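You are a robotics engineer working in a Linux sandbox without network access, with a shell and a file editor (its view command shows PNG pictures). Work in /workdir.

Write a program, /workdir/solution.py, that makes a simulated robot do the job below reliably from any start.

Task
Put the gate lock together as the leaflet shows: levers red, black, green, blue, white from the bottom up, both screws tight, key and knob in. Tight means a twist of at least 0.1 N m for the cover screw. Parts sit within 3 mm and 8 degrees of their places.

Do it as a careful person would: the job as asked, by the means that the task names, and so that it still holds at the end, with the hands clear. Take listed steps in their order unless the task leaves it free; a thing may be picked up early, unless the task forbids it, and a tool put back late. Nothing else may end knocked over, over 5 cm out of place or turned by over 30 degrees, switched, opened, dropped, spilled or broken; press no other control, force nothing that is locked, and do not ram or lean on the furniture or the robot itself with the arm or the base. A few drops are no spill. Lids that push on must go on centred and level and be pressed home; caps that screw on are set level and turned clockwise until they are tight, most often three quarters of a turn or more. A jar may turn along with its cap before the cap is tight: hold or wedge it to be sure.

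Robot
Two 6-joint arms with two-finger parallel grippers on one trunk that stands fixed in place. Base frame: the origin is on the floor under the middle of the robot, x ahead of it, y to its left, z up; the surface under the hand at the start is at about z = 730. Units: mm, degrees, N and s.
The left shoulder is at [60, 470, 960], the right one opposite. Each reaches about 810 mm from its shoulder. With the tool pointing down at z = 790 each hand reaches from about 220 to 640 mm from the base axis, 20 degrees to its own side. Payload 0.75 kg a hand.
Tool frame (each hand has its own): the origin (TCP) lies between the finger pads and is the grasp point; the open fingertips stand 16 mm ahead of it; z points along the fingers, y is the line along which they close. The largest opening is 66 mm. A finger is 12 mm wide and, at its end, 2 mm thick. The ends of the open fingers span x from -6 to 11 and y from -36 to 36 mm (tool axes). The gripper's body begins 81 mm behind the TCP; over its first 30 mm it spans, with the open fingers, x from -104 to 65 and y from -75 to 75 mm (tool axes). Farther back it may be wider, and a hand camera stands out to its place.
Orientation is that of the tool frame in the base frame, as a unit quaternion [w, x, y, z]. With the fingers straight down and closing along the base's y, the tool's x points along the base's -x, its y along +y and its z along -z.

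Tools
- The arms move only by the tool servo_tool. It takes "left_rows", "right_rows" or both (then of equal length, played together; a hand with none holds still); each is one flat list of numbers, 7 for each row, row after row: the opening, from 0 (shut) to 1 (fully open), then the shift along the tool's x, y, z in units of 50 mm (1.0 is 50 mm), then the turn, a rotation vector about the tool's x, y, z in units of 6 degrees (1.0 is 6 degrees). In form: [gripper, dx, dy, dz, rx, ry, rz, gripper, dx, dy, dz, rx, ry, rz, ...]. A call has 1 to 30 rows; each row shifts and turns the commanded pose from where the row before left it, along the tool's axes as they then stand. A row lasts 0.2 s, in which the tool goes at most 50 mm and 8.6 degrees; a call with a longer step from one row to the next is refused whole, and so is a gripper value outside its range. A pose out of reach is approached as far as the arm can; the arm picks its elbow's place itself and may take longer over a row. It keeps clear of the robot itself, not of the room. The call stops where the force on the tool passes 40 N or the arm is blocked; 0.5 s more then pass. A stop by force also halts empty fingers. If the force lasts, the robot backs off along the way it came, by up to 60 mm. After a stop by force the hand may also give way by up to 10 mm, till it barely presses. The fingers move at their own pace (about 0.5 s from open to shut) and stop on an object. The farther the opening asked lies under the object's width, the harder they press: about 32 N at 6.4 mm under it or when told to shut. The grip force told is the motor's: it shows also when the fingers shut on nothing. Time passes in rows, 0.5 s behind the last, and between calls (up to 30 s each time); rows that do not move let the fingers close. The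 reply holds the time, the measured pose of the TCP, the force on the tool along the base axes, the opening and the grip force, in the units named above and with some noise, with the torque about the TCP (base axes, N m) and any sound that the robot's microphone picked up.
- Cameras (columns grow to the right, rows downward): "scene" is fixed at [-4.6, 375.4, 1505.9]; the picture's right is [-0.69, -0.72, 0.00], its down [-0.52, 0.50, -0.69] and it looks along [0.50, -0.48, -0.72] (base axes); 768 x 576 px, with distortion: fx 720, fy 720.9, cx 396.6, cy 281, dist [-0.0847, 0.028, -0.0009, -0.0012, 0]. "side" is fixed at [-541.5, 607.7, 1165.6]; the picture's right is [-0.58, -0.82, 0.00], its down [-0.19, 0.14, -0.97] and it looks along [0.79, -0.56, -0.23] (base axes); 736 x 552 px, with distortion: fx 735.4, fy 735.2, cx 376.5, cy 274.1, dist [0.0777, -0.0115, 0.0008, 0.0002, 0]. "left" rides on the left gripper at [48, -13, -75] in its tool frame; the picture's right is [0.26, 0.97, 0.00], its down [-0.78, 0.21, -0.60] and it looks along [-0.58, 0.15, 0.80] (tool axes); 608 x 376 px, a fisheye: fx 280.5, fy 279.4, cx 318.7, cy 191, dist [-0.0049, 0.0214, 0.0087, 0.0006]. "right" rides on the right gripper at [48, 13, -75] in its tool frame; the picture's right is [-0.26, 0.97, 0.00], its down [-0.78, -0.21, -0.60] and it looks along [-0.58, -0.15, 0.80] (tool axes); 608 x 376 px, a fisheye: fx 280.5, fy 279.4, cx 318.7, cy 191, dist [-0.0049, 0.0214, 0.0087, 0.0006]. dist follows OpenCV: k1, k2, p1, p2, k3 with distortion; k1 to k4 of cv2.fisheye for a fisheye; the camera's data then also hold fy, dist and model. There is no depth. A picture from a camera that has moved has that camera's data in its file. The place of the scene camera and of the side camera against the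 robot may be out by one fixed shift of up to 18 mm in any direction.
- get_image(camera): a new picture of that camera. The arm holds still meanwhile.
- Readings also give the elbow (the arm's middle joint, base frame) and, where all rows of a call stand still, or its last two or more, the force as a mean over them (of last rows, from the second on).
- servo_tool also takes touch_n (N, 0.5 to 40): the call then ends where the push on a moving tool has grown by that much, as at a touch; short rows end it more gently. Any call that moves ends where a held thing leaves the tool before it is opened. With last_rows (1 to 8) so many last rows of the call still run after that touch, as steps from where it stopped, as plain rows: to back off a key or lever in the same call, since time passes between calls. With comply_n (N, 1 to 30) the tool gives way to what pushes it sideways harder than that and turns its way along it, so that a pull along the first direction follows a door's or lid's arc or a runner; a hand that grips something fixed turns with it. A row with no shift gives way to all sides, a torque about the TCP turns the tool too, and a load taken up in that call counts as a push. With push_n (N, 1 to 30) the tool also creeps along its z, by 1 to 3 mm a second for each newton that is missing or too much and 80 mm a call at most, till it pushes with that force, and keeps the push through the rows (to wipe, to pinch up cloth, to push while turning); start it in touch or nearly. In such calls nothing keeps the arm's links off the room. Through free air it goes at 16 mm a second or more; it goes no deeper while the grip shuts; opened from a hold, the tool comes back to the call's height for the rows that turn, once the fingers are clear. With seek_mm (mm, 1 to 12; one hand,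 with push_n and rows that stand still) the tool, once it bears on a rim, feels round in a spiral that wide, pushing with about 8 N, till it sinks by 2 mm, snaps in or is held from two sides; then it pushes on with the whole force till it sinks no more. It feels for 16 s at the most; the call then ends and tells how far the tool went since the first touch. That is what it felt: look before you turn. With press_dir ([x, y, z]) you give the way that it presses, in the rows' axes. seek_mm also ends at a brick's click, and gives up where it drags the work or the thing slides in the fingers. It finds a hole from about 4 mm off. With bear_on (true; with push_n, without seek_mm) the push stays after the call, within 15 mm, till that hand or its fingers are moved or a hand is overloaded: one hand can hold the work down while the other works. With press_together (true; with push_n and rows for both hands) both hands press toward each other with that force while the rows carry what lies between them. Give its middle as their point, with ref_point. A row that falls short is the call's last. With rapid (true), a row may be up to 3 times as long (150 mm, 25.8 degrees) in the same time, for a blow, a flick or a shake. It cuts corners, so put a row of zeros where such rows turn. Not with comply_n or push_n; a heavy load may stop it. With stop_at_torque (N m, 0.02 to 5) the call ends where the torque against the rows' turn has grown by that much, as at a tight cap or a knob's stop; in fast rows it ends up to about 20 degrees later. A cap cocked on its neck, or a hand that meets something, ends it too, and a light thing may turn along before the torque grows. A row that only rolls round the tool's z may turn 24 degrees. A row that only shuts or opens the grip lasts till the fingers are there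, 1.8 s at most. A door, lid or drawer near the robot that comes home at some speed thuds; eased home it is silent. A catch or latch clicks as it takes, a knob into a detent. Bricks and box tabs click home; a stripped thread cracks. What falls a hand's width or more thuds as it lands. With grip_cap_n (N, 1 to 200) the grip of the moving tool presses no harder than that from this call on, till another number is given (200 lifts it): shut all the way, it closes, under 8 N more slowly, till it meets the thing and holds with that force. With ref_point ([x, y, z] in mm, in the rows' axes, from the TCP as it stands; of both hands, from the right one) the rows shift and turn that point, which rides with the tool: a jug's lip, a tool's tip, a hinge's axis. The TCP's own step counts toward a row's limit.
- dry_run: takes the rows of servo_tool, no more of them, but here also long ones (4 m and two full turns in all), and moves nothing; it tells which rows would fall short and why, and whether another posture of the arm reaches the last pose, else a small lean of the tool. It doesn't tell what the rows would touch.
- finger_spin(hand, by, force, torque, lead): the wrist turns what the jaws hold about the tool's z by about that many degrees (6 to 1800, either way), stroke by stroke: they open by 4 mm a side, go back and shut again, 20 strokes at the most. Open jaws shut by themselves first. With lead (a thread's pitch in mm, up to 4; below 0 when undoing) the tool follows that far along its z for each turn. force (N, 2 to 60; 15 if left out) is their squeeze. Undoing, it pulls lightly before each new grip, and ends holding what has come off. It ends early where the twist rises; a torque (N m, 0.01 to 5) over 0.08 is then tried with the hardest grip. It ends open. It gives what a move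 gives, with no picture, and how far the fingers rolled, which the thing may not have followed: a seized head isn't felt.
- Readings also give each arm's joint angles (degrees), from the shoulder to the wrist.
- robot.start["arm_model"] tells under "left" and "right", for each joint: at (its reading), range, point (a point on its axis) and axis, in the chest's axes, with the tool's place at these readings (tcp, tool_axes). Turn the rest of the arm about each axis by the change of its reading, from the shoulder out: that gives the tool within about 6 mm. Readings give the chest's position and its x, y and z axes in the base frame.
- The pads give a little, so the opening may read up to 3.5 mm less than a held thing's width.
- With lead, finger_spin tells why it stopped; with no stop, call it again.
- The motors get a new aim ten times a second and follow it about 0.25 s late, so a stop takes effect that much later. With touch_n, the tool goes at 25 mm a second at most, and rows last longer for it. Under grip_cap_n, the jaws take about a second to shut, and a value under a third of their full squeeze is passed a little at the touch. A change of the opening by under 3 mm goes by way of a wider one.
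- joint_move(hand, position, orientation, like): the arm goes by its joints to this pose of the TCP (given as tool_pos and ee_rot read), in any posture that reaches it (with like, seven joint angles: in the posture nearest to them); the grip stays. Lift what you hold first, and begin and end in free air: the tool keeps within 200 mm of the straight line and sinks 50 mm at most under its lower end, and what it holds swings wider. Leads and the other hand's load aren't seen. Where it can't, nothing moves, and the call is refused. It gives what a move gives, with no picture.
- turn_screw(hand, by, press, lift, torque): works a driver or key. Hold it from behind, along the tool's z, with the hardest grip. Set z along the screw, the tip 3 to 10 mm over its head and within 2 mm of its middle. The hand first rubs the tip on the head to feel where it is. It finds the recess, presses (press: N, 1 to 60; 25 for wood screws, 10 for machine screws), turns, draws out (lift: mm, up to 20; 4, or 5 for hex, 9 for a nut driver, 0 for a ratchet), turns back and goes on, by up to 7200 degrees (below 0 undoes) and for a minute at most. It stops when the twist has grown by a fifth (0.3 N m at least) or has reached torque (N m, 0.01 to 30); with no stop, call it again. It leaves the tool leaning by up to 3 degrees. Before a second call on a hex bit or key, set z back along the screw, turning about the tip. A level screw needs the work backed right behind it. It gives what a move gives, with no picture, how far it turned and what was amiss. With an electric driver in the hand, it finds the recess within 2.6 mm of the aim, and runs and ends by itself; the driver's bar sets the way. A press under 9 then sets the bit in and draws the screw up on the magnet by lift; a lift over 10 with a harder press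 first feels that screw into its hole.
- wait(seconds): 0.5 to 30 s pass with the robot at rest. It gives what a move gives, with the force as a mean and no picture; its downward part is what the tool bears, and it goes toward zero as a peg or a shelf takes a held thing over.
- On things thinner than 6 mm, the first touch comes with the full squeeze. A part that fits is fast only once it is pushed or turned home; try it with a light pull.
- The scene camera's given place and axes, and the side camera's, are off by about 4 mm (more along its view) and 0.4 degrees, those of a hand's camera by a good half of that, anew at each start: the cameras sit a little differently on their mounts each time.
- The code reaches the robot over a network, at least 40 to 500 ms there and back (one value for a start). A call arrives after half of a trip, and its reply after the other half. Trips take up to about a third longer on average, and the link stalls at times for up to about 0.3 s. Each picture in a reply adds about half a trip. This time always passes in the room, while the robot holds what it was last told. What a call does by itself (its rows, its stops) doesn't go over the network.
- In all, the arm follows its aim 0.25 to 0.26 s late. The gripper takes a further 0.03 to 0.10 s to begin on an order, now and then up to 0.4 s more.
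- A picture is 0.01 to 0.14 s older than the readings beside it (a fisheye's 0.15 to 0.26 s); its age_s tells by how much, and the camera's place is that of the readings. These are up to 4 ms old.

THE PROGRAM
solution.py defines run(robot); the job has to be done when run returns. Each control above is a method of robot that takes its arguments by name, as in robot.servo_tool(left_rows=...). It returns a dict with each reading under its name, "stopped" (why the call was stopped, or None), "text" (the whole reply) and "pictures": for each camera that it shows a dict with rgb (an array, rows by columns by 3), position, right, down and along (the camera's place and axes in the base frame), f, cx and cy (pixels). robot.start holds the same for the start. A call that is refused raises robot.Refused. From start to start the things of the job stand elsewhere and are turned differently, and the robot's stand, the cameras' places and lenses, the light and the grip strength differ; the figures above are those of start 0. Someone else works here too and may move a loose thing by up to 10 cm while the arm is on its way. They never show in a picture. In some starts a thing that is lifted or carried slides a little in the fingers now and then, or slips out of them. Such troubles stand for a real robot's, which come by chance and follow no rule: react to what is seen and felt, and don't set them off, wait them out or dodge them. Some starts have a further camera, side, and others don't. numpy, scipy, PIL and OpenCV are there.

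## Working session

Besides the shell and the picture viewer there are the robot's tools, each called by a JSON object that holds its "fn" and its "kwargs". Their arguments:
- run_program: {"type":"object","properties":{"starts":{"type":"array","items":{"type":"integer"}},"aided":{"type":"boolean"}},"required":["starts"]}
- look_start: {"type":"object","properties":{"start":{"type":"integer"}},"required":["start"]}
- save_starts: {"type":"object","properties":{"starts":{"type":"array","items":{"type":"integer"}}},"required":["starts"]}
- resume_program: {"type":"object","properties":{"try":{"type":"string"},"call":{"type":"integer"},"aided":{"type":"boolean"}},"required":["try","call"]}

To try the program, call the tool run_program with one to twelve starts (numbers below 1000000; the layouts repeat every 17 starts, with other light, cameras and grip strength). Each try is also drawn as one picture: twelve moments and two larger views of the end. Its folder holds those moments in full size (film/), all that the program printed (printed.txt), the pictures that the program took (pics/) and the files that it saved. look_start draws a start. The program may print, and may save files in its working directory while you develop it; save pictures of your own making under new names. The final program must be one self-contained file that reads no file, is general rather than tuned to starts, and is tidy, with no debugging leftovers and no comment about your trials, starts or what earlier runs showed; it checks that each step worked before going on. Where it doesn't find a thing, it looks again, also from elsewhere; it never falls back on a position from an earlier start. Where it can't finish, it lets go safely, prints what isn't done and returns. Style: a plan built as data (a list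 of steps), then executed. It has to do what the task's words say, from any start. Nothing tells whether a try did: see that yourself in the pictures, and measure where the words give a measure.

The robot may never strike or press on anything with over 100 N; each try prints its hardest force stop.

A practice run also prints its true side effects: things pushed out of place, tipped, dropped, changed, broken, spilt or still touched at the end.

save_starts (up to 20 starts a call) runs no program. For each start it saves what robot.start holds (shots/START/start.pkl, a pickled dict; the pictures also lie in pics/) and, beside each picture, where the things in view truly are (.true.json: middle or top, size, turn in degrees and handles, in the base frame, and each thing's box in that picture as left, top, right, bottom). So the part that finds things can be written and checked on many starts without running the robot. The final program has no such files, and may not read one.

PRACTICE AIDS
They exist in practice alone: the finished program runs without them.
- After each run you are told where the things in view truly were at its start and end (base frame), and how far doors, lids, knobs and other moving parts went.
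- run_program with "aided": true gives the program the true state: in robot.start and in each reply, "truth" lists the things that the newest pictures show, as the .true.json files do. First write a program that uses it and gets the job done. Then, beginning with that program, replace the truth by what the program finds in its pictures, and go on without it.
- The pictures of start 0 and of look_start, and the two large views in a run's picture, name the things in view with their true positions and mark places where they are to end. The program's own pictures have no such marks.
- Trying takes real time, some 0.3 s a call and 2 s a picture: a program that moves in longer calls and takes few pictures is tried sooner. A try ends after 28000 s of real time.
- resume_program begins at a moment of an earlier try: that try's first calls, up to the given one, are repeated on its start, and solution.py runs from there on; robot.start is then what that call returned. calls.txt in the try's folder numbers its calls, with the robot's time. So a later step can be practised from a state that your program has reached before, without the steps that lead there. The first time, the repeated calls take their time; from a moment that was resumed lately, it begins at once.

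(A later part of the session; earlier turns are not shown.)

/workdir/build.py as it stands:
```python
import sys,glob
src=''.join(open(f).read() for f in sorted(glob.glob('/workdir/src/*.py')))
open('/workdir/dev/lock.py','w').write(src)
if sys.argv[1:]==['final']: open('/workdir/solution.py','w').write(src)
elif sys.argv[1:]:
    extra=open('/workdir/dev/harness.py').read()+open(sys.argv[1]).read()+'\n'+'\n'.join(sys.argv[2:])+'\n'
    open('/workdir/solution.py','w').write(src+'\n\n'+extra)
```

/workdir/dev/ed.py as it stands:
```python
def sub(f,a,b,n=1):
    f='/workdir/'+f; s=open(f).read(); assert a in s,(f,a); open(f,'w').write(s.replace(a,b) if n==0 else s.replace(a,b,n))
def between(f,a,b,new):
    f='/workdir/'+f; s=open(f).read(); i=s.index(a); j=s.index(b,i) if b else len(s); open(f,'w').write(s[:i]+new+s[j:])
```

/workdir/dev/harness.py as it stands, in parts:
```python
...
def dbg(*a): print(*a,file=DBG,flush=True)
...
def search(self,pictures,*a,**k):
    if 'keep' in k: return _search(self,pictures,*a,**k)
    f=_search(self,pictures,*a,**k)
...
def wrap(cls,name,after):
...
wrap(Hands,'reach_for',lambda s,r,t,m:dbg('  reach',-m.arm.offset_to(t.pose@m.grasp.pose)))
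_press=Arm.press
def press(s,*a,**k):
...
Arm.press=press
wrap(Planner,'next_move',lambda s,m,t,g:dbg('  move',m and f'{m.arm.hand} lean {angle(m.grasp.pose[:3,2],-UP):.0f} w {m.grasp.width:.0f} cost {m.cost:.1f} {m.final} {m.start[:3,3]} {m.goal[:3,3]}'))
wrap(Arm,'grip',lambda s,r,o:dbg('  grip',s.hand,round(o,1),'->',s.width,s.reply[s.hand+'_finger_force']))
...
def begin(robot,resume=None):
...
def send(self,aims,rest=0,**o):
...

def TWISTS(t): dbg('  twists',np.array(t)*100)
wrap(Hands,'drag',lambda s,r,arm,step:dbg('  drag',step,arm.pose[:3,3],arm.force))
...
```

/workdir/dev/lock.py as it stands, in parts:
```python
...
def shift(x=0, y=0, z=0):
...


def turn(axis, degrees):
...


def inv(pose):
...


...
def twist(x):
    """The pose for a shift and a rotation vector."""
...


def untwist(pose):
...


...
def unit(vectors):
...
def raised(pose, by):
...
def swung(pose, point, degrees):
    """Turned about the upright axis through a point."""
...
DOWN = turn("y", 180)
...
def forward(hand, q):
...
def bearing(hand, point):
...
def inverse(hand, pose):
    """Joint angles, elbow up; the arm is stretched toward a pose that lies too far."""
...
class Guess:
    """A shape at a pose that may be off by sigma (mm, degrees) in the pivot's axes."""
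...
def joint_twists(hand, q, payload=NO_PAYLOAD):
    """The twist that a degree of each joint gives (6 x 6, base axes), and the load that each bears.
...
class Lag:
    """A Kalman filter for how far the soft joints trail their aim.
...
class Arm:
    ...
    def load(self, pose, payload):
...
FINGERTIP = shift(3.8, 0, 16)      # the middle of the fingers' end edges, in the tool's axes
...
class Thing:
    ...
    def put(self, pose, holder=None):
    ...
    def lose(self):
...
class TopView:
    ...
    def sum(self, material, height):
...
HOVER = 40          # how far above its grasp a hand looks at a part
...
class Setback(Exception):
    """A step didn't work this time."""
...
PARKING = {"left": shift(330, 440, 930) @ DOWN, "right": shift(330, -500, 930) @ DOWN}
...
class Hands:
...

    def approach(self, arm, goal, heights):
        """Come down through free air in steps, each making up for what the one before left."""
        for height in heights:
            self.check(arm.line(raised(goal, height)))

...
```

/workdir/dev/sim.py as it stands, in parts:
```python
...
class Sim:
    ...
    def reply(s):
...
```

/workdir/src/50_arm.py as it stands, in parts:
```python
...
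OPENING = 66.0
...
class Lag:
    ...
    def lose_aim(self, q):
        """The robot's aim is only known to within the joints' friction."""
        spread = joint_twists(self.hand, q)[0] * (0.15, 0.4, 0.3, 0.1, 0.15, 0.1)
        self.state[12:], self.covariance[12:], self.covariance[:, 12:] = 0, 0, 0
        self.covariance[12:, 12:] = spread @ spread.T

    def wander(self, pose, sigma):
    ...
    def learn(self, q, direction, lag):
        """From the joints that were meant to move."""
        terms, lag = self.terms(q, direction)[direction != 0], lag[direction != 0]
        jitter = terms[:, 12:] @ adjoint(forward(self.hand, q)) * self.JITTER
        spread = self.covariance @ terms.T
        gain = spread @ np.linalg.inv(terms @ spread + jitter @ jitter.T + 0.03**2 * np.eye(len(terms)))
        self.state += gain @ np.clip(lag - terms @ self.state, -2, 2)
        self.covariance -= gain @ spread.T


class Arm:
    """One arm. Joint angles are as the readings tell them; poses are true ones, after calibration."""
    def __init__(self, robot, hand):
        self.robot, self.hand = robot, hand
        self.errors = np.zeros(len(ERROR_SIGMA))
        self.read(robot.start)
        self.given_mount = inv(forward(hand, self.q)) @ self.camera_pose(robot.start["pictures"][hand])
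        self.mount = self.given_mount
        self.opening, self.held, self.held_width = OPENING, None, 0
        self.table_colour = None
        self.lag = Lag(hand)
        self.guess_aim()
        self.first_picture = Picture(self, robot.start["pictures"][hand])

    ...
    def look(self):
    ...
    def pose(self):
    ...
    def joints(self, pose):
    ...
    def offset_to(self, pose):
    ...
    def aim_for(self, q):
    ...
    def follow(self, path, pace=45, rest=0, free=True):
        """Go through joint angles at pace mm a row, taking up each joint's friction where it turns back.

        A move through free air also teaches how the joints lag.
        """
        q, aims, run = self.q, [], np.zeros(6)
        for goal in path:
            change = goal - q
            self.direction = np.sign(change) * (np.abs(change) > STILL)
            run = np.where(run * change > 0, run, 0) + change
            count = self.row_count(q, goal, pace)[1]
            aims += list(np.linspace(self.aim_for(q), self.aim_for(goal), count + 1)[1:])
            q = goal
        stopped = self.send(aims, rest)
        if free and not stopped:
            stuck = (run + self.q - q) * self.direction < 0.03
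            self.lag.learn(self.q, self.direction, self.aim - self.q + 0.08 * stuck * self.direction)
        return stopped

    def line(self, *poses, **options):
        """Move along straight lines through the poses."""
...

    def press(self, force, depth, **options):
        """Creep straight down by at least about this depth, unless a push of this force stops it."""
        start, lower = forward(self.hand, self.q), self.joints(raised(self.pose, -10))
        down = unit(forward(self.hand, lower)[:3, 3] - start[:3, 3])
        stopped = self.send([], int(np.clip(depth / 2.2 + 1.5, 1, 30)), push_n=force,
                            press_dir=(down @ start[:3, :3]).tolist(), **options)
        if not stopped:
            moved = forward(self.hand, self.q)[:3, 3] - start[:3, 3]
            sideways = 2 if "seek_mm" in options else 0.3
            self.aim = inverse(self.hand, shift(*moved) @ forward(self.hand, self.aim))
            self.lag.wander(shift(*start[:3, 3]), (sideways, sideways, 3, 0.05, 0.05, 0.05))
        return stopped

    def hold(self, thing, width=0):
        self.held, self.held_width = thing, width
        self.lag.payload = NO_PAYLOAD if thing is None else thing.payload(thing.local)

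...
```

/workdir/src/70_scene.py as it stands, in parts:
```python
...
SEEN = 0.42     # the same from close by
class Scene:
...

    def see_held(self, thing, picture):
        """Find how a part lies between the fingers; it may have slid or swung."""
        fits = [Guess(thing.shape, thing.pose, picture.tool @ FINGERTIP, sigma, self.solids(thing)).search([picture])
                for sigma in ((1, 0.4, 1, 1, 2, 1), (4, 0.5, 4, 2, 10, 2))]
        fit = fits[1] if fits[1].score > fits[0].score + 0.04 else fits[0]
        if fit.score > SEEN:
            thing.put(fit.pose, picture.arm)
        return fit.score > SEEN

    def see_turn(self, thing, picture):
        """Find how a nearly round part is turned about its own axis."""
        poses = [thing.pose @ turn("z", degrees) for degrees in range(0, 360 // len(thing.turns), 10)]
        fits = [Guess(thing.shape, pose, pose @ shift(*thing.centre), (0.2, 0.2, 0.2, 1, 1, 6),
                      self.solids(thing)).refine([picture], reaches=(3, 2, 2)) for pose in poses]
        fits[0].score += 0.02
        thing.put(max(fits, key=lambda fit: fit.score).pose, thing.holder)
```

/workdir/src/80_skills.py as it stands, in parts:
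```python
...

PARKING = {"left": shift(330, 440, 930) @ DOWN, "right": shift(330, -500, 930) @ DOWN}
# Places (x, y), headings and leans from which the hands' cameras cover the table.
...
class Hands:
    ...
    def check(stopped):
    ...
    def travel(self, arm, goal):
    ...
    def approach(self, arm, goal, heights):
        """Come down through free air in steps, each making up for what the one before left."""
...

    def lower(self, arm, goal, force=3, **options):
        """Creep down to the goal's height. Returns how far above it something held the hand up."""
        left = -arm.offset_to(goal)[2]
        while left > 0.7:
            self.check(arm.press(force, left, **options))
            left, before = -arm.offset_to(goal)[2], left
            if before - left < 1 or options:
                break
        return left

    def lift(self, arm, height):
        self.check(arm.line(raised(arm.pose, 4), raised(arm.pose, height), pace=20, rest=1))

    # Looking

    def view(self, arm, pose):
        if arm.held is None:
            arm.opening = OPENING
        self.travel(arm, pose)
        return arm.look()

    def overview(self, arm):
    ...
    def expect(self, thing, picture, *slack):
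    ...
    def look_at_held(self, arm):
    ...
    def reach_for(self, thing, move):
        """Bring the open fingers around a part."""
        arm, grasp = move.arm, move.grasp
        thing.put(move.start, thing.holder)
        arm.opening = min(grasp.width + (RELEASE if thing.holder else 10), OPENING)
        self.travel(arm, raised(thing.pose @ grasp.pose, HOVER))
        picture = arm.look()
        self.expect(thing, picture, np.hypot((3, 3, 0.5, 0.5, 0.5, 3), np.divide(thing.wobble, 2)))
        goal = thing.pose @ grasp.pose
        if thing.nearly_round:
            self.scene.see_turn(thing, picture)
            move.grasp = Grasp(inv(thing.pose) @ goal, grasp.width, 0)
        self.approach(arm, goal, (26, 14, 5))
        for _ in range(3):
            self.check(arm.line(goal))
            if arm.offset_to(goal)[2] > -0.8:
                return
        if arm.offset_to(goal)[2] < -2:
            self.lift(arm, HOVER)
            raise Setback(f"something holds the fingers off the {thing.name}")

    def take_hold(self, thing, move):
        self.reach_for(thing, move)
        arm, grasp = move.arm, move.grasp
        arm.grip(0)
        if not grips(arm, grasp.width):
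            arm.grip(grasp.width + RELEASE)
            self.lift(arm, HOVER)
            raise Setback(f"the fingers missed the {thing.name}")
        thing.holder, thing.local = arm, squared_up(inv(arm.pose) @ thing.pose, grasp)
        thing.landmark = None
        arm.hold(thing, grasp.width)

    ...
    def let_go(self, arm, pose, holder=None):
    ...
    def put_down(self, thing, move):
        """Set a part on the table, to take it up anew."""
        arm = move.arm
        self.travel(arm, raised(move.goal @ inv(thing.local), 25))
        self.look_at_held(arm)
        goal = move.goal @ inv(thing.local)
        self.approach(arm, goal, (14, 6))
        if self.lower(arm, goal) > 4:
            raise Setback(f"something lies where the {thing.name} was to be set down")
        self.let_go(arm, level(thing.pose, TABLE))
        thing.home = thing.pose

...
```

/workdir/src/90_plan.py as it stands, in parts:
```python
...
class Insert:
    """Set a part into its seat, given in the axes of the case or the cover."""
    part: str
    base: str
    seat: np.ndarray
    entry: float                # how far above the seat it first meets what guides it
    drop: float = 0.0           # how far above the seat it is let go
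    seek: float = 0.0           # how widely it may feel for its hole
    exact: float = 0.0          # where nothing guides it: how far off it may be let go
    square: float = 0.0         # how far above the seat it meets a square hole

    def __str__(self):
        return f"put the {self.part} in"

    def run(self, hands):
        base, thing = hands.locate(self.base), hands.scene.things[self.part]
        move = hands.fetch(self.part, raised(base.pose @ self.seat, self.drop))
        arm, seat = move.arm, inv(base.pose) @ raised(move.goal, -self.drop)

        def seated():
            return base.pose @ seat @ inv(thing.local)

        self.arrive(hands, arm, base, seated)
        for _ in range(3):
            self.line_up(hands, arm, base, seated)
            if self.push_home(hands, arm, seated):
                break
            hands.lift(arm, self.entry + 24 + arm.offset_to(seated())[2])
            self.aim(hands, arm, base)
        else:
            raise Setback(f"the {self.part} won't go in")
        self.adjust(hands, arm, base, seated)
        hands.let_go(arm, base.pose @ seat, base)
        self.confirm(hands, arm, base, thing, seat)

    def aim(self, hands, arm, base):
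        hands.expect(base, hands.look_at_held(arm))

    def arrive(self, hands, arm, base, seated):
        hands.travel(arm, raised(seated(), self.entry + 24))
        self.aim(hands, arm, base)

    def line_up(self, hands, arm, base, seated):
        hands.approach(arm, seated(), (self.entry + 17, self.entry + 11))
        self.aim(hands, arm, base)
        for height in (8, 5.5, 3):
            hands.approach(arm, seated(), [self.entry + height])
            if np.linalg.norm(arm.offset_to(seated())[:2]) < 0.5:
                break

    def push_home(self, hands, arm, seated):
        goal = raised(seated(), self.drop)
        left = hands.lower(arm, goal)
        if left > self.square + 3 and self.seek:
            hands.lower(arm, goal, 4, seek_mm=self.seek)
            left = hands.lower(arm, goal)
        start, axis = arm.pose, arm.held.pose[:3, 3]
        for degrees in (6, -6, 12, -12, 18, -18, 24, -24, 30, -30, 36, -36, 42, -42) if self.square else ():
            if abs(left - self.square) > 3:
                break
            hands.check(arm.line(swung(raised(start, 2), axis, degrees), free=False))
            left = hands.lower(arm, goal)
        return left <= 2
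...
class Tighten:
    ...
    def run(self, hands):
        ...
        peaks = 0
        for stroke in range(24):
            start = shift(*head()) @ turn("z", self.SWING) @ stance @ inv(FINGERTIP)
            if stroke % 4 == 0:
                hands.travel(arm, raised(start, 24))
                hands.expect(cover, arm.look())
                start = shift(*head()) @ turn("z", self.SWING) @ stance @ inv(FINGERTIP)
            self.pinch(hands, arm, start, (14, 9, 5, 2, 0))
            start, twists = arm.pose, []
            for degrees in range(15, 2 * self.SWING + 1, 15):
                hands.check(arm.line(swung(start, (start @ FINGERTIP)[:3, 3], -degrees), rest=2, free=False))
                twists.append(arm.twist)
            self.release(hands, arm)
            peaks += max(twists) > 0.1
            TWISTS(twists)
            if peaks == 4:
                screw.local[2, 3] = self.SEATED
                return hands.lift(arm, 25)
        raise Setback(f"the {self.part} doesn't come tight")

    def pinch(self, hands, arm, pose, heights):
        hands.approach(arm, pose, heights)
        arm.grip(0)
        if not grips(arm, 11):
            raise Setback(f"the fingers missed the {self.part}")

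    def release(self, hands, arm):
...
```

```bash
cd /workdir; python3 build.py; cat > dev/w1.py <<'E'
import pickle,sys,glob,numpy as np
sys.path.insert(0,'/workdir/dev')
from lock import *
np.set_printoptions(precision=2,suppress=True,linewidth=220)
C=pickle.load(open(sorted(glob.glob(f'/workdir/runs/035*/calls.pkl'))[-1],'rb'))
X=[];Y=[];L=[];R=[]
for i,c in enumerate(C[:-1]):
    if not len(c['aims']) or c['held'] in('bolt',): continue
    if c['pose'][2,3]<770: continue
    q=c['q'];h=c['hand']; tw,load=joint_twists(h,q)
    p=forward(h,q)[:3,3]
    F=np.array(c['force']);T=np.array(c['torque'])+np.cross(p/1000,F)
    tau=(tw[:3].T@F/1000*180/np.pi+tw[3:].T@T)
    fr=c['direction']*(Lag.FRICTION+Lag.LOADED_FRICTION*np.abs(load))
    X.append(fr);Y.append(tau);L.append(load);R.append(c['rest'])
X,Y,L,R=map(np.array,(X,Y,L,R))
for j in range(6):
    m=X[:,j]!=0
    A=np.c_[X[m,j],L[m,j],np.ones(m.sum())]
    k,*_=np.linalg.lstsq(A,Y[m,j],rcond=None); r=Y[m,j]-A@k
    print(j,k,'res Nm',r.std().round(3),'deg',(r.std()/abs(k[0])).round(3),'mad',(np.median(abs(r))*1.48/abs(k[0])).round(3),m.sum())
E
OMP_NUM_THREADS=1 python3 dev/w1.py; grep -E "approach" runs/035_start1/dbg.txt | head -50 | awk '{printf "%s;", $0} END {print ""}' | sed -e 's/  */ /g; s/approach//g' | cut -c1-3000
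```

```text
0 [-0.29  0.   -0.  ] res Nm 0.302 deg 1.038 mad 1.166 56
1 [-0.12  0.9  -0.6 ] res Nm 0.47 deg 3.963 mad 3.416 81
2 [-1.23  0.5  -0.08] res Nm 0.759 deg 0.615 mad 0.607 76
3 [ 0.04 -0.13  0.02] res Nm 0.099 deg 2.664 mad 2.246 76
4 [0.16 2.18 0.1 ] res Nm 0.68 deg 4.153 mad 5.233 81
5 [0.09 0.   0.  ] res Nm 0.024 deg 0.276 mad 0.31 75
  5 [ 1.07 -0.65 0.82] [-0.23 -0.14 0.19];  44 [ 0.29 -0.16 0.56] [-0.04 0.17 -0. ];  41 [ 0.51 -0.1 0.75] [ 0.01 -0.04 0.1 ];  38.5 [-0.39 -0.28 -0.95] [0.04 0.01 0.11];  2.5 [-1.11 -0.78 2.18] [ 0.05 -0.08 0.06];  2.5 [ 0.18 -0.23 0.34] [-0.03 0.03 0.13];  2.5 [-1.31 0.49 0.37] [ 0.07 0.1 -0.06];  2.5 [ 0.58 -0.26 0.28] [-0.17 -0.03 0.05];  5 [1.47 0.4 1.34] [-0.06 -0.15 -0.05];  34 [ 0.34 -1.03 2.71] [-0.16 -0.18 0.14];  31 [ 1.42 -0.04 0.62] [-0.28 -0.39 0.11];  28.5 [-0.54 0.84 0.15] [ 0.09 0.19 -0.1 ];  26 [ 0.1 -0.18 0.53] [ 0.02 0.13 -0.09];  5 [-1.02 1.2 -1.25] [0.35 0.51 0.05];  40.5 [2.1 1.14 0.38] [-0.19 -0.07 -0.14];  37.5 [1.62 0.03 0.02] [-0.12 -0.09 -0.09];  35.0 [ 0.21 1.16 -2.04] [ 0.28 0.37 -0.22];  32.5 [-0.37 -0.4 0.64] [0.11 0.21 0.21];  40.5 [-1.58 1.31 -0.74] [-0.05 -0.32 -0.04];  37.5 [-0.97 -0.24 0.01] [-0.26 -0.1 -0.01];  35.0 [-1.65 0.01 -0.97] [-0.03 0.07 0.14];  32.5 [-0.86 0.4 -1.62] [0.1 0.22 0.21];  5 [0.32 0.52 0.18] [ 0.02 0.31 -0.16];  36.9 [ 1.23 1.51 -0.69] [-0.02 -0.07 -0.18];  33.9 [-0.46 -0.21 0.4 ] [-0.05 0.01 -0.21];  31.4 [0.88 0.06 1.11] [ 0.01 -0.16 0.01];  28.9 [-0.12 1.14 -1.59] [ 0.04 0.28 -0.09];  36.9 [ 1.03 0.56 -1.62] [-0.03 0.06 -0.09];  33.9 [ 0.26 0.04 -1.55] [-0.04 -0.07 0.03];  36.9 [ 0.75 -1.02 -0.35] [-0.19 -0.04 0.14];  33.9 [-0.5 0.66 -0.9 ] [0.14 0.02 0.19];  31.4 [0.01 0.78 1.1 ] [ 0.02 0.02 -0.27];  28.9 [ 0.47 0.22 -0.02] [0.04 0.08 0.01];  5 [-1.64 -1.05 -1.26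] [ 0.08 -0.02 0.1 ];  33.3 [ 2.06 -0.14 0.46] [-0.14 -0.22 -0.5 ];  30.3 [-0.65 1.48 -4.59] [ 0.38 0.68 -0.13];  27.8 [0.39 0.31 0.25] [-0.04 0.08 -0.22];
```

```bash
cd /workdir; cat dev/ed.py; cat src/30_vision.py | sed -n 95,200p
```

```text
def sub(f,a,b,n=1):
    f='/workdir/'+f; s=open(f).read(); assert a in s,(f,a); open(f,'w').write(s.replace(a,b) if n==0 else s.replace(a,b,n))
def between(f,a,b,new):
    f='/workdir/'+f; s=open(f).read(); i=s.index(a); j=s.index(b,i) if b else len(s); open(f,'w').write(s[:i]+new+s[j:])
        """Edge strength in twelve directions, spread widely (level 0) to not at all (level 2)."""
        if self.responses is None:
            gx, gy = (cv2.Sobel(self.image, cv2.CV_32F, *d, scale=1 / 8) for d in ((1, 0), (0, 1)))
            mean = np.full((1, 3), 1 / 3)
            cos, sin = cv2.transform(gx * gx - gy * gy, mean), cv2.transform(2 * gx * gy, mean)
            size = cv2.magnitude(cos, sin) + 1e-6
            maps = [np.maximum(cos * math.cos(a) + sin * math.sin(a), 0) ** 2 / (size * (size + 9))
                    for a in np.arange(12) * np.pi / 6]
            self.responses = [np.stack([cv2.GaussianBlur(cv2.dilate(m, np.ones((r + 1, r + 1))), (0, 0), 0.5 + r / 2)
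                                        for m in maps]) for r in (4, 2, 0)]
        return self.responses[level]


@dataclass
class Fit:
    pose: np.ndarray
    score: float = 0.0              # share of the model's visible edges that the pictures bear out
    support: float = 0.0            # their length in pixels
    information: np.ndarray = None  # about the shape's own axes


@dataclass
class Guess:
    """A shape at a pose that may be off by sigma (mm, degrees) in the pivot's axes."""
    shape: Shape
    pose: np.ndarray
    pivot: np.ndarray
    sigma: tuple
    solids: list = field(default_factory=list)
    behind_fingers: bool = True

    def moved(self, x):
        return self.pivot @ twist(x) @ inv(self.pivot) @ self.pose

    def outline(self, picture, x):
        solids = self.solids + (picture.fingers() if self.behind_fingers else [])
        return picture.outline(self.shape, self.moved(x), solids)

    def refine(self, pictures, x=np.zeros(6), reaches=(4, 3, 2, 2)):
        """Pull the model's edges onto the nearest ones in the pictures."""
        prior = np.diag(1 / np.array(self.sigma, float) ** 2)
        for reach in reaches:
            rows = []
            for picture in pictures:
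                points, pixels, normals, lengths = self.outline(picture, x)
                if len(points) >= 8:
                    pivot = frame(self.pivot[:3, :3], apply(self.pivot, x[:3]))
                    slopes = np.einsum("nk,nkj->nj", normals, picture.gradients(points, pivot))
                    rows.append((slopes, lengths, *picture.nearest_edges(pixels, normals, reach)))
            if not rows:
                return Fit(self.pose)
            slopes, lengths, offsets, clarity = map(np.concatenate, zip(*rows))
            step = np.zeros(6)
            for width in (0.7, 0.45, 0.3):
                misfit = (offsets - slopes @ step) / (width * reach)
                weights = clarity * lengths * (2 / reach / (1 + misfit**2)) ** 2
                information = slopes.T @ (slopes * weights[:, None])
                step = np.linalg.solve(information + prior, slopes.T @ (weights * offsets) - prior @ x)
            x = np.r_[x[:3] + step[:3], untwist(twist(step) @ twist(x))[3:]]
        support = clarity * lengths @ np.exp(-0.5 * ((offsets - slopes @ step) / 0.6) ** 2)
        carry = adjoint(inv(pivot) @ self.moved(x))
        return Fit(self.moved(x), support / lengths.sum(), support, carry.T @ information @ carry)

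    def search(self, pictures, tries=2000, keep=3):
        """Try many poses around the guess against the edge maps, and refine the best few."""
        random, sigma = np.random.default_rng(0), np.array(self.sigma, float)
        views, metric = [], np.zeros((6, 6))
        for picture in pictures:
            points, pixels, normals, lengths = self.outline(picture, np.zeros(6))
            if len(points) >= 8:
                some = random.permutation(len(points))[:max(60, 160 // len(pictures))]
                moves, normals = picture.gradients(points[some], self.pivot), normals[some]
                direction = np.round(np.arctan2(normals[:, 1], normals[:, 0]) * 12 / np.pi).astype(int) % 12
                views.append((picture, pixels[some] + 0.5, moves, direction, lengths[some] * len(points) / len(some)))
                slopes = np.einsum("nk,nkj->nj", normals, moves)
                metric += slopes.T @ slopes / len(some)
        if not views:
            return Fit(self.pose)
        metric /= len(views)

        def rate(xs, level):
            total = 0
            for picture, pixels, moves, direction, lengths in views:
                response = picture.edge_response(level)
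                u, v = (np.clip(pixels[:, k] + xs @ moves[:, k].T, 0, response.shape[2 - k] - 1).astype(int)
                        for k in (0, 1))
                total = total + response[direction, v, u] @ lengths
            return total / sum(view[4].sum() for view in views) - 0.004 * ((xs / sigma) ** 2).sum(1)

        xs = random.normal(size=(tries, 6)) * sigma
        xs[0] = 0
        xs = xs[np.argsort(-rate(xs, 0))[:40]]
        for level, spread in ((0, 3), (0, 2), (1, 1.5), (1, 1), (2, 0.6)):
            scatter = np.linalg.cholesky(np.linalg.inv(metric * 3 / spread**2 + np.diag(2 / sigma**2)))
            near = xs[:, None] + random.normal(size=(len(xs), 40, 6)) @ scatter.T
            near[:, 0] = xs
            rates = rate(near.reshape(-1, 6), level).reshape(len(xs), -1)
            xs = near[np.arange(len(xs)), rates.argmax(1)][np.argsort(-rates.max(1))]
        distinct = []
        for x in xs:
            if all((x - other) @ metric @ (x - other) > 2 for other in distinct):
                distinct.append(x)
        return max((self.refine(pictures, x) for x in distinct[:keep]), key=lambda fit: fit.score)
```

```bash
cd /workdir; cat > /tmp/e.py <<'E'
import sys; sys.path.insert(0,'/workdir/dev')
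from ed import *
f='src/50_arm.py'
sub(f,'''        """From the joints that were meant to move."""''','''        """From the joints that were meant to move. Returns the twist by which our aim is to be set right."""''')
sub(f,'''np.clip(lag - terms @ self.state, -2, 2)
        self.covariance -= gain @ spread.T
''','''np.clip(lag - terms @ self.state, -3, 3)
        self.covariance -= gain @ spread.T
        offset, self.state[12:] = self.state[12:].copy(), 0
        return twist(-offset)
''')
sub(f,'''self.state[12:], self.covariance[12:], self.covariance[:, 12:] = 0, 0, 0''','''self.covariance[12:], self.covariance[:, 12:] = 0, 0''')
sub(f,'''        if free and not stopped:
            stuck = (run + self.q - q) * self.direction < 0.03
            self.lag.learn(self.q, self.direction, self.aim - self.q + 0.08 * stuck * self.direction)
''','''        miss = np.linalg.norm((forward(self.hand, q) - forward(self.hand, self.q))[:3, 3])
        if not stopped and (free or miss < 1.8):
            stuck = (run + self.q - q) * self.direction < 0.03
            correction = self.lag.learn(self.q, self.direction, self.aim - self.q + 0.08 * stuck * self.direction)
            self.aim = inverse(self.hand, correction @ forward(self.hand, self.aim))
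''')
E
python3 /tmp/e.py; cat > dev/x11.py <<'E'
def main(robot):
    H=begin(robot); out=[]
    rnd=np.random.default_rng(1)
    for hand,p,lean,yaw in (('left',(400,-35,830),14,-80),('right',(410,-130,840),8,120)):
        arm=H.arms[hand]; other=H.arms['left' if hand=='right' else 'right']
        other.line(PARKING[other.hand])
        base=shift(*p)@turn('z',bearing(hand,np.array(p)))@turn('y',-lean)@DOWN@turn('z',yaw)
        arm.follow([arm.joints(raised(base,30))],rest=1)
        for k in range(16):
            goal=shift(*rnd.normal(size=2)*1.5)@base; e=[]
            mode=k%4; rest=(k//4)%2
            for h in (14,9,6):
                arm.line(raised(goal,h),rest=rest); e.append(-arm.offset_to(raised(goal,h)))
            P=arm.pose
            if mode==0: arm.press(3,4)
            elif mode==1: arm.line(raised(P,-6),pace=7,rest=rest)
            elif mode==2: arm.line(raised(P,-6),pace=2,rest=rest)
            else: arm.line(goal,pace=7,rest=rest)
            e.append(-arm.offset_to(goal)); out.append((hand,mode,rest,np.array(e)))
            arm.line(raised(goal,24),rest=0)
    pickle.dump(out,open('out.pkl','wb'))
E
python3 build.py dev/x11.py
```

```text
(no output)
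```

{"fn": "run_program", "kwargs": {"starts": [1,2,3,4], "aided": true}}

```text
start 1: the program ran to its end; ended at 174 s after 164 calls; force stops 0; side effects: none; picture: runs/036_start1/film.png
truly, at the start (base frame, mm): lock case middle [408.0, -64.0, 748.0], turned -86.0 degrees; dead bolt middle [362.0, -250.0, 742.0], turned 89.0 degrees; brass ward ring middle [570.0, 152.0, 734.0], turned 164.0 degrees; red-marked lock lever middle [447.0, 190.0, 746.0], turned -90.0 degrees; black-marked lock lever middle [293.0, 190.0, 746.0], turned -90.0 degrees; green-marked lock lever middle [500.0, 190.0, 746.0], turned -90.0 degrees; blue-marked lock lever middle [345.0, 190.0, 746.0], turned -90.0 degrees; white-marked lock lever middle [394.0, 190.0, 746.0], turned -90.0 degrees; bevelled latch middle [275.0, -320.0, 742.0], turned 64.0 degrees; brass follower middle [427.0, 281.0, 743.0], turned 91.0 degrees; lock cover plate middle [516.0, -306.0, 751.0], turned -88.0 degrees; gate key middle [527.0, -33.0, 779.0], turned -92.0 degrees; brass door knob middle [556.0, -80.0, 767.0], turned 178.0 degrees; cover screw middle [269.0, 35.0, 742.0], turned -116.0 degrees; cover screw middle [254.0, 125.0, 742.0], turned -74.0 degrees; cross screwdriver middle [250.0, -108.0, 745.0], turned -95.0 degrees
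truly, at the end (base frame, mm): lock case middle [408.0, -64.0, 748.0], turned -86.0 degrees; dead bolt middle [362.0, -250.0, 742.0], turned 89.0 degrees; brass ward ring middle [570.0, 152.0, 734.0], turned 164.0 degrees; red-marked lock lever middle [447.0, 190.0, 746.0], turned -90.0 degrees; black-marked lock lever middle [293.0, 190.0, 746.0], turned -90.0 degrees; green-marked lock lever middle [500.0, 190.0, 746.0], turned -90.0 degrees; blue-marked lock lever middle [345.0, 190.0, 746.0], turned -90.0 degrees; white-marked lock lever middle [394.0, 190.0, 746.0], turned -90.0 degrees; bevelled latch middle [275.0, -320.0, 742.0], turned 64.0 degrees; brass follower middle [427.0, 281.0, 743.0], turned 91.0 degrees; lock cover plate middle [516.0, -306.0, 751.0], turned -88.0 degrees; gate key middle [527.0, -33.0, 779.0], turned -92.0 degrees; brass door knob middle [556.0, -80.0, 767.0], turned 178.0 degrees; cover screw middle [269.0, 35.0, 742.0], turned -116.0 degrees; cover screw middle [254.0, 125.0, 742.0], turned -74.0 degrees; key block middle [525.0, -83.0, 745.0], turned -92.0 degrees
cpu 2

start 2: the program ran to its end; ended at 206 s after 164 calls; force stops 0; side effects: none; picture: runs/036_start2/film.png
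truly, at the start (base frame, mm): lock case middle [452.0, -247.0, 748.0], turned -85.0 degrees; dead bolt middle [414.0, -476.0, 742.0], turned -87.0 degrees; brass ward ring middle [482.0, -25.0, 734.0], turned 95.0 degrees; red-marked lock lever middle [499.0, 45.0, 746.0], turned -92.0 degrees; black-marked lock lever middle [345.0, 51.0, 746.0], turned -92.0 degrees; green-marked lock lever middle [552.0, 43.0, 746.0], turned -92.0 degrees; blue-marked lock lever middle [396.0, 49.0, 746.0], turned -92.0 degrees; white-marked lock lever middle [446.0, 47.0, 746.0], turned -92.0 degrees; bevelled latch middle [331.0, -428.0, 742.0], turned -70.0 degrees; brass follower middle [580.0, 161.0, 743.0], turned 154.0 degrees; lock cover plate middle [541.0, -464.0, 751.0], turned 89.0 degrees; gate key middle [575.0, -180.0, 779.0], turned -90.0 degrees; brass door knob middle [469.0, -94.0, 767.0], turned 91.0 degrees; cover screw middle [300.0, 173.0, 742.0], turned -153.0 degrees; cover screw middle [652.0, -315.0, 742.0], turned -19.0 degrees; cross screwdriver middle [319.0, -235.0, 745.0], turned -99.0 degrees
truly, at the end (base frame, mm): lock case middle [452.0, -247.0, 748.0], turned -85.0 degrees; dead bolt middle [414.0, -476.0, 742.0], turned -87.0 degrees; brass ward ring middle [482.0, -25.0, 734.0], turned 95.0 degrees; red-marked lock lever middle [499.0, 45.0, 746.0], turned -92.0 degrees; black-marked lock lever middle [345.0, 51.0, 746.0], turned -92.0 degrees; green-marked lock lever middle [552.0, 43.0, 746.0], turned -92.0 degrees; blue-marked lock lever middle [396.0, 49.0, 746.0], turned -92.0 degrees; white-marked lock lever middle [446.0, 47.0, 746.0], turned -92.0 degrees; bevelled latch middle [331.0, -428.0, 742.0], turned -70.0 degrees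; brass follower middle [580.0, 161.0, 743.0], turned 154.0 degrees; lock cover plate middle [541.0, -464.0, 751.0], turned 89.0 degrees; gate key middle [575.0, -180.0, 779.0], turned -90.0 degrees; brass door knob middle [469.0, -94.0, 767.0], turned 91.0 degrees; cover screw middle [300.0, 173.0, 742.0], turned -153.0 degrees; cover screw middle [652.0, -315.0, 742.0], turned -19.0 degrees; cross screwdriver middle [319.0, -235.0, 745.0], turned -99.0 degrees
cpu 2

start 3: the program ran to its end; ended at 174 s after 164 calls; force stops 0; side effects: none; picture: runs/036_start3/film.png
truly, at the start (base frame, mm): lock case middle [397.0, -217.0, 748.0], turned -100.0 degrees; dead bolt middle [296.0, -389.0, 742.0], turned 11.0 degrees; brass ward ring middle [238.0, -42.0, 734.0], turned 29.0 degrees; red-marked lock lever middle [445.0, 51.0, 746.0], turned -90.0 degrees; black-marked lock lever middle [291.0, 53.0, 746.0], turned -90.0 degrees; green-marked lock lever middle [497.0, 51.0, 746.0], turned -90.0 degrees; blue-marked lock lever middle [342.0, 52.0, 746.0], turned -90.0 degrees; white-marked lock lever middle [392.0, 52.0, 746.0], turned -90.0 degrees; bevelled latch middle [354.0, -597.0, 742.0], turned -59.0 degrees; brass follower middle [332.0, -46.0, 743.0], turned -52.0 degrees; lock cover plate middle [496.0, -501.0, 750.0], turned 85.0 degrees; gate key middle [532.0, -175.0, 779.0], turned -79.0 degrees; brass door knob middle [407.0, -40.0, 767.0], turned -120.0 degrees; cover screw middle [413.0, 160.0, 742.0], turned 104.0 degrees; cover screw middle [573.0, -349.0, 742.0], turned 10.0 degrees; lever rest middle [393.0, 52.0, 737.0], turned -90.0 degrees
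truly, at the end (base frame, mm): lock case middle [397.0, -217.0, 748.0], turned -100.0 degrees; dead bolt middle [296.0, -389.0, 742.0], turned 11.0 degrees; brass ward ring middle [238.0, -42.0, 734.0], turned 29.0 degrees; red-marked lock lever middle [445.0, 51.0, 746.0], turned -90.0 degrees; black-marked lock lever middle [291.0, 53.0, 746.0], turned -90.0 degrees; green-marked lock lever middle [497.0, 51.0, 746.0], turned -90.0 degrees; blue-marked lock lever middle [342.0, 52.0, 746.0], turned -90.0 degrees; white-marked lock lever middle [392.0, 52.0, 746.0], turned -90.0 degrees; bevelled latch middle [354.0, -597.0, 742.0], turned -59.0 degrees; brass follower middle [332.0, -46.0, 743.0], turned -52.0 degrees; lock cover plate middle [496.0, -501.0, 750.0], turned 85.0 degrees; gate key middle [532.0, -175.0, 779.0], turned -79.0 degrees; brass door knob middle [407.0, -40.0, 767.0], turned -120.0 degrees; cover screw middle [413.0, 160.0, 742.0], turned 104.0 degrees; cover screw middle [573.0, -349.0, 742.0], turned 10.0 degrees; screw block middle [525.0, -70.0, 738.0], turned -90.0 degrees
cpu 2

start 4: the program ran to its end; ended at 189 s after 164 calls; force stops 0; side effects: none; picture: runs/036_start4/film.png
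truly, at the start (base frame, mm): lock case middle [442.0, -16.0, 748.0], turned -85.0 degrees; dead bolt middle [363.0, -167.0, 742.0], turned 177.0 degrees; brass ward ring middle [556.0, 271.0, 734.0], turned -39.0 degrees; red-marked lock lever middle [445.0, 219.0, 746.0], turned -91.0 degrees; black-marked lock lever middle [292.0, 221.0, 746.0], turned -91.0 degrees; green-marked lock lever middle [498.0, 218.0, 746.0], turned -91.0 degrees; blue-marked lock lever middle [343.0, 220.0, 746.0], turned -91.0 degrees; white-marked lock lever middle [393.0, 219.0, 746.0], turned -91.0 degrees; bevelled latch middle [366.0, -352.0, 742.0], turned 124.0 degrees; brass follower middle [493.0, 140.0, 743.0], turned 26.0 degrees; lock cover plate middle [515.0, -363.0, 747.0], turned -90.0 degrees; gate key middle [593.0, 30.0, 779.0], turned -84.0 degrees; brass door knob middle [615.0, -136.0, 767.0], turned -107.0 degrees; cover screw middle [362.0, 123.0, 742.0], turned -18.0 degrees; cover screw middle [543.0, 324.0, 742.0], turned -88.0 degrees; lever rest middle [393.0, 220.0, 737.0], turned -91.0 degrees
truly, at the end (base frame, mm): lock case middle [442.0, -16.0, 748.0], turned -85.0 degrees; dead bolt middle [363.0, -167.0, 742.0], turned 177.0 degrees; brass ward ring middle [556.0, 271.0, 734.0], turned -39.0 degrees; red-marked lock lever middle [445.0, 219.0, 746.0], turned -91.0 degrees; black-marked lock lever middle [292.0, 221.0, 746.0], turned -91.0 degrees; green-marked lock lever middle [498.0, 218.0, 746.0], turned -91.0 degrees; blue-marked lock lever middle [343.0, 220.0, 746.0], turned -91.0 degrees; white-marked lock lever middle [393.0, 219.0, 746.0], turned -91.0 degrees; bevelled latch middle [366.0, -352.0, 742.0], turned 124.0 degrees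; brass follower middle [493.0, 140.0, 743.0], turned 26.0 degrees; lock cover plate middle [515.0, -363.0, 747.0], turned -90.0 degrees; gate key middle [593.0, 30.0, 779.0], turned -84.0 degrees; brass door knob middle [615.0, -136.0, 767.0], turned -107.0 degrees; cover screw middle [362.0, 123.0, 742.0], turned -18.0 degrees; cover screw middle [543.0, 324.0, 742.0], turned -88.0 degrees; cross screwdriver middle [320.0, -9.0, 745.0], turned -82.0 degrees
cpu 2
```

```bash
cd /workdir; cat > dev/w2.py <<'E'
import pickle,glob,numpy as np,sys
np.set_printoptions(precision=2,suppress=True,linewidth=220)
O=[x for f in sorted(glob.glob(f'/workdir/runs/{sys.argv[1]}*/out.pkl')) for x in pickle.load(open(f,'rb'))]
rms=lambda a:np.sqrt((np.array(a)**2).mean(0))
for hand in('left','right'):
  for rest in(0,1):
    E=np.array([e for h,m,r,e in O if h==hand and r==rest]); print(hand,rest,'steps',*[rms(E[:,k]) for k in range(3)],'mean',E[:,2].mean(0))
for m in range(4):
  for hand in('left','right'):
    E=np.array([e for h,mm,r,e in O if mm==m and h==hand]); d=E[:,3]-E[:,2]; print(m,hand,'change',rms(d),'mean',d.mean(0),'final',rms(E[:,3]))
E
python3 dev/w2.py 036
```

```text
left 0 steps [1.35 1.15 1.53] [0.86 0.93 1.63] [0.67 0.83 1.23] mean [-0.01 -0.19 -0.15]
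left 1 steps [1.09 1.15 1.27] [0.78 0.72 1.23] [0.7  0.74 1.47] mean [-0.17 -0.   -0.38]
right 0 steps [0.95 0.87 0.98] [0.63 0.49 0.63] [0.53 0.43 0.73] mean [-0.13 -0.07 -0.03]
right 1 steps [0.83 1.   0.77] [0.63 0.53 0.88] [0.52 0.42 0.57] mean [-0.14 -0.21 -0.18]
0 left change [0.86 1.23 3.53] mean [ 0.58 -0.89  1.13] final [1.09 1.3  3.79]
0 right change [0.78 0.73 1.32] mean [0.29 0.41 0.98] final [0.87 0.76 1.28]
1 left change [0.54 0.74 1.65] mean [-0.18  0.4  -0.58] final [0.99 0.96 2.25]
1 right change [0.48 0.4  0.54] mean [-0.11 -0.06  0.03] final [0.83 0.67 1.  ]
2 left change [0.47 0.71 1.33] mean [-0.12  0.18 -0.24] final [0.67 1.16 1.67]
2 right change [0.38 0.51 0.7 ] mean [-0.23 -0.34 -0.25] final [0.86 0.83 1.05]
3 left change [0.9  1.09 1.85] mean [ 0.14  0.28 -0.29] final [0.68 0.85 1.44]
3 right change [0.7  0.79 0.96] mean [0.32 0.1  0.3 ] final [0.57 0.61 0.59]
```

```bash
cd /workdir; cat > /tmp/e.py <<'E'
import sys; sys.path.insert(0,'/workdir/dev')
from ed import *
f='src/50_arm.py'
between(f,'    def press(self','    def hold(self','''    def seek(self, force, width):
        """Push straight down and feel for a hole."""
        start, lower = forward(self.hand, self.q), self.joints(raised(self.pose, -10))
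        down = unit(forward(self.hand, lower)[:3, 3] - start[:3, 3])
        stopped = self.send([], 3, push_n=force, press_dir=(down @ start[:3, :3]).tolist(), seek_mm=width)
        if not stopped:
            self.direction = np.sign(lower - self.q)
            self.aim = self.aim_for(self.q)
            self.lag.wander(shift(*start[:3, 3]), (3, 3, 6, 0.1, 0.1, 0.1))
        return stopped

''')
sub(f,'''        self.held, self.held_width = thing, width
''','''        self.held, self.held_width, self.as_gripped = thing, width, thing and thing.local
''')
sub(f,'''        self.opening, self.held, self.held_width = OPENING, None, 0
''','''        self.opening, self.held, self.held_width, self.as_gripped = OPENING, None, 0, None
''')
f='src/70_scene.py'
between(f,'    def see_held','    def see_turn','''    def see_held(self, thing, picture):
        """Find how a part lies between the fingers; it may have slid or swung."""
        arm, pivot, solids = picture.arm, picture.tool @ FINGERTIP, self.solids(thing)
        fit, slid = (Guess(thing.shape, picture.tool @ arm.as_gripped, pivot, sigma, solids).search([picture])
                     for sigma in ((1, 0.4, 1, 1, 2, 1), (4, 0.5, 4, 2, 10, 2)))
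        if slid.score > max(fit.score + 0.05, SEEN):
            fit, arm.as_gripped = slid, inv(picture.tool) @ slid.pose
        if fit.score > SEEN:
            thing.put(fit.pose, arm)
        return fit.score > SEEN

    def see_seated(self, thing, picture):
        """Find how a part lies on its holder, which has just been fitted in this picture."""
        pivot = thing.pose @ shift(*thing.shape.middle)
        fit, astray = (Guess(thing.shape, thing.pose, pivot, sigma, self.solids(thing)).search([picture])
                       for sigma in ((0.8, 0.8, 0.4, 0.5, 0.5, 1.5), (3, 3, 4, 5, 5, 6)))
        fit = astray if astray.score > fit.score + 0.08 else fit
        thing.put(fit.pose, thing.holder)
        return fit.score > SEEN

''')
sub(f,'''        thing.put(max(fits, key=lambda fit: fit.score).pose, thing.holder)''','''        thing.put(max(fits, key=lambda fit: fit.score).pose, thing.holder)
        if thing.holder is picture.arm:
            picture.arm.as_gripped = thing.local''')
f='src/80_skills.py'
between(f,'    def lower(self','    # Looking','''    def lower(self, arm, goal, first=10, firm=0):
        """Feel down to the goal in steps; the soft arm gives way to what it meets.

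        Returns how far above the goal the hand was held up. It may aim below the goal by firm.
        """
        left, step = -arm.offset_to(goal)[2], first
        while left > 1:
            height = left - step if left - step > 2 else max(left - step, -firm * (step == SHOVE))
            self.check(arm.line(raised(goal, height), pace=7, free=False))
            before, left = left, -arm.offset_to(goal)[2]
            if step == SHOVE and before - left < 1.5:
                break
            step = SHOVE if left > max(height, 0) + 2 or height <= 0 else 11
        return left

    def lift(self, arm, height):
        goal = raised(arm.pose, height)
        self.check(arm.line(raised(arm.pose, 4), goal, pace=20, rest=1, free=arm.held is None))
        if arm.offset_to(goal)[2] > 6:
            self.check(arm.line(goal, pace=20, rest=1))

''')
sub(f,'''PARKING =''','''SHOVE = 14         # aiming so far below what holds it up, the hand pushes with a few newtons
PARKING =''')
between(f,'        self.approach(arm, goal, (26, 14, 5))','    def take_hold','''        self.approach(arm, goal, (20, 8))
        for _ in range(2):
            self.check(arm.line(goal, free=False))
            if arm.offset_to(goal)[2] > -1.5:
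                return
        if arm.offset_to(goal)[2] < -2.5:
            self.lift(arm, HOVER)
            raise Setback(f"something holds the fingers off the {thing.name}")

''')
sub(f,'''        self.approach(arm, goal, (14, 6))
        if self.lower(arm, goal) > 4:''','''        self.approach(arm, goal, [10])
        if self.lower(arm, goal, firm=4) > 4:''')
f='src/90_plan.py'
between(f,'        self.arrive(hands, arm, base, seated)','@dataclass\nclass Close','''        self.arrive(hands, arm, base, seated)
        for _ in range(4):
            self.line_up(hands, arm, base, seated)
            if self.push_home(hands, arm, seated):
                break
            hands.lift(arm, self.entry + 17 + arm.offset_to(seated())[2])
        else:
            raise Setback(f"the {self.part} won't go in")
        self.adjust(hands, arm, base, seated)
        hands.let_go(arm, base.pose @ seat, base)
        self.confirm(hands, arm, base, thing, seat)

    def aim(self, hands, arm, base):
        hands.expect(base, hands.look_at_held(arm))

    def arrive(self, hands, arm, base, seated):
        hands.travel(arm, raised(seated(), self.entry + 24))
        self.aim(hands, arm, base)

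    def line_up(self, hands, arm, base, seated):
        hands.approach(arm, seated(), [self.entry + 12])
        self.aim(hands, arm, base)
        for height in (7, 4.5, 3, 2):
            hands.approach(arm, seated(), [self.entry + height])
            if height < 7 and np.linalg.norm(arm.offset_to(seated())[:2]) < 0.7:
                break

    def push_home(self, hands, arm, seated):
        goal, firm = raised(seated(), self.drop), 2 if self.drop > 2 else 8
        left = hands.lower(arm, goal, 8, firm)
        if left > self.square + 3 and self.seek:
            hands.check(arm.seek(4, self.seek))
            left = hands.lower(arm, raised(arm.pose, arm.offset_to(goal)[2]), 8, firm)
        start, axis = arm.pose, arm.held.pose[:3, 3]
        for degrees in (6, -6, 12, -12, 18, -18, 24, -24, 30, -30, 36, -36, 42, -42) if self.square else ():
            if abs(left - self.square) > 3:
                break
            hands.check(arm.line(swung(raised(start, 2), axis, degrees), free=False))
            left = hands.lower(arm, raised(arm.pose, arm.offset_to(goal)[2]), 8, firm)
        return left <= 2

    def adjust(self, hands, arm, base, seated):
        for _ in range(5 if self.exact else 0):
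            self.aim(hands, arm, base)
            if abs(arm.offset_to(seated()) @ base.pose[:3, 0]) < self.exact:
                return
            hands.lift(arm, 11)
            hands.approach(arm, seated(), (7, 3.5))
            hands.lower(arm, seated(), firm=8)

    def confirm(self, hands, arm, base, thing, seat):
        picture = arm.look()
        hands.expect(base, picture)
        if not hands.scene.see_seated(thing, picture):
            thing.lose()
            raise Setback(f"the {self.part} doesn't show in its place")


''')
sub(f,'exact: float = 0.0          # where nothing guides it: how far off it may be let go','exact: float = 0.0          # where nothing guides it along x: how far off it may be let go')
between(f,'            start, twists = arm.pose, []','            if peaks == 4','''            peaks += max(self.stroke(hands, arm)) > 0.1
            self.release(hands, arm)
''')
sub(f,'''    def pinch(self''','''    def stroke(self, hands, arm):
        """Turn the hand about the upright axis through its fingertips. Returns the twists on the way."""
        start, twists = arm.pose, []
        for degrees in range(15, 2 * self.SWING + 1, 15):
            hands.check(arm.line(swung(start, (start @ FINGERTIP)[:3, 3], -degrees), rest=2, free=False))
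            twists.append(arm.twist)
        return twists

    def pinch(self''')
f='dev/harness.py'
between(f,'_press=Arm.press','wrap(Planner,\'next_move\'','''_seek=Arm.seek
def seek(s,*a,**k):
    P=s.pose; r=_seek(s,*a,**k); dbg('  seek',a,-s.offset_to(P),s.force,[l for l in s.reply['text'].split('\\n') if not l.startswith(('left_','right_','chest','left j','right j'))]); return r
Arm.seek=seek
''')
sub(f,"def TWISTS(t): dbg('  twists',np.array(t)*100)","wrap(Tighten,'stroke',lambda s,r,*a:dbg('  twists',(np.array(r)*100).round()))\nwrap(Scene,'see_seated',lambda s,r,t,p:dbg('  seated',t.name,r,untwist(t.local)))")
E
python3 /tmp/e.py; python3 build.py dev/x0.py
```

```text
(no output)
```

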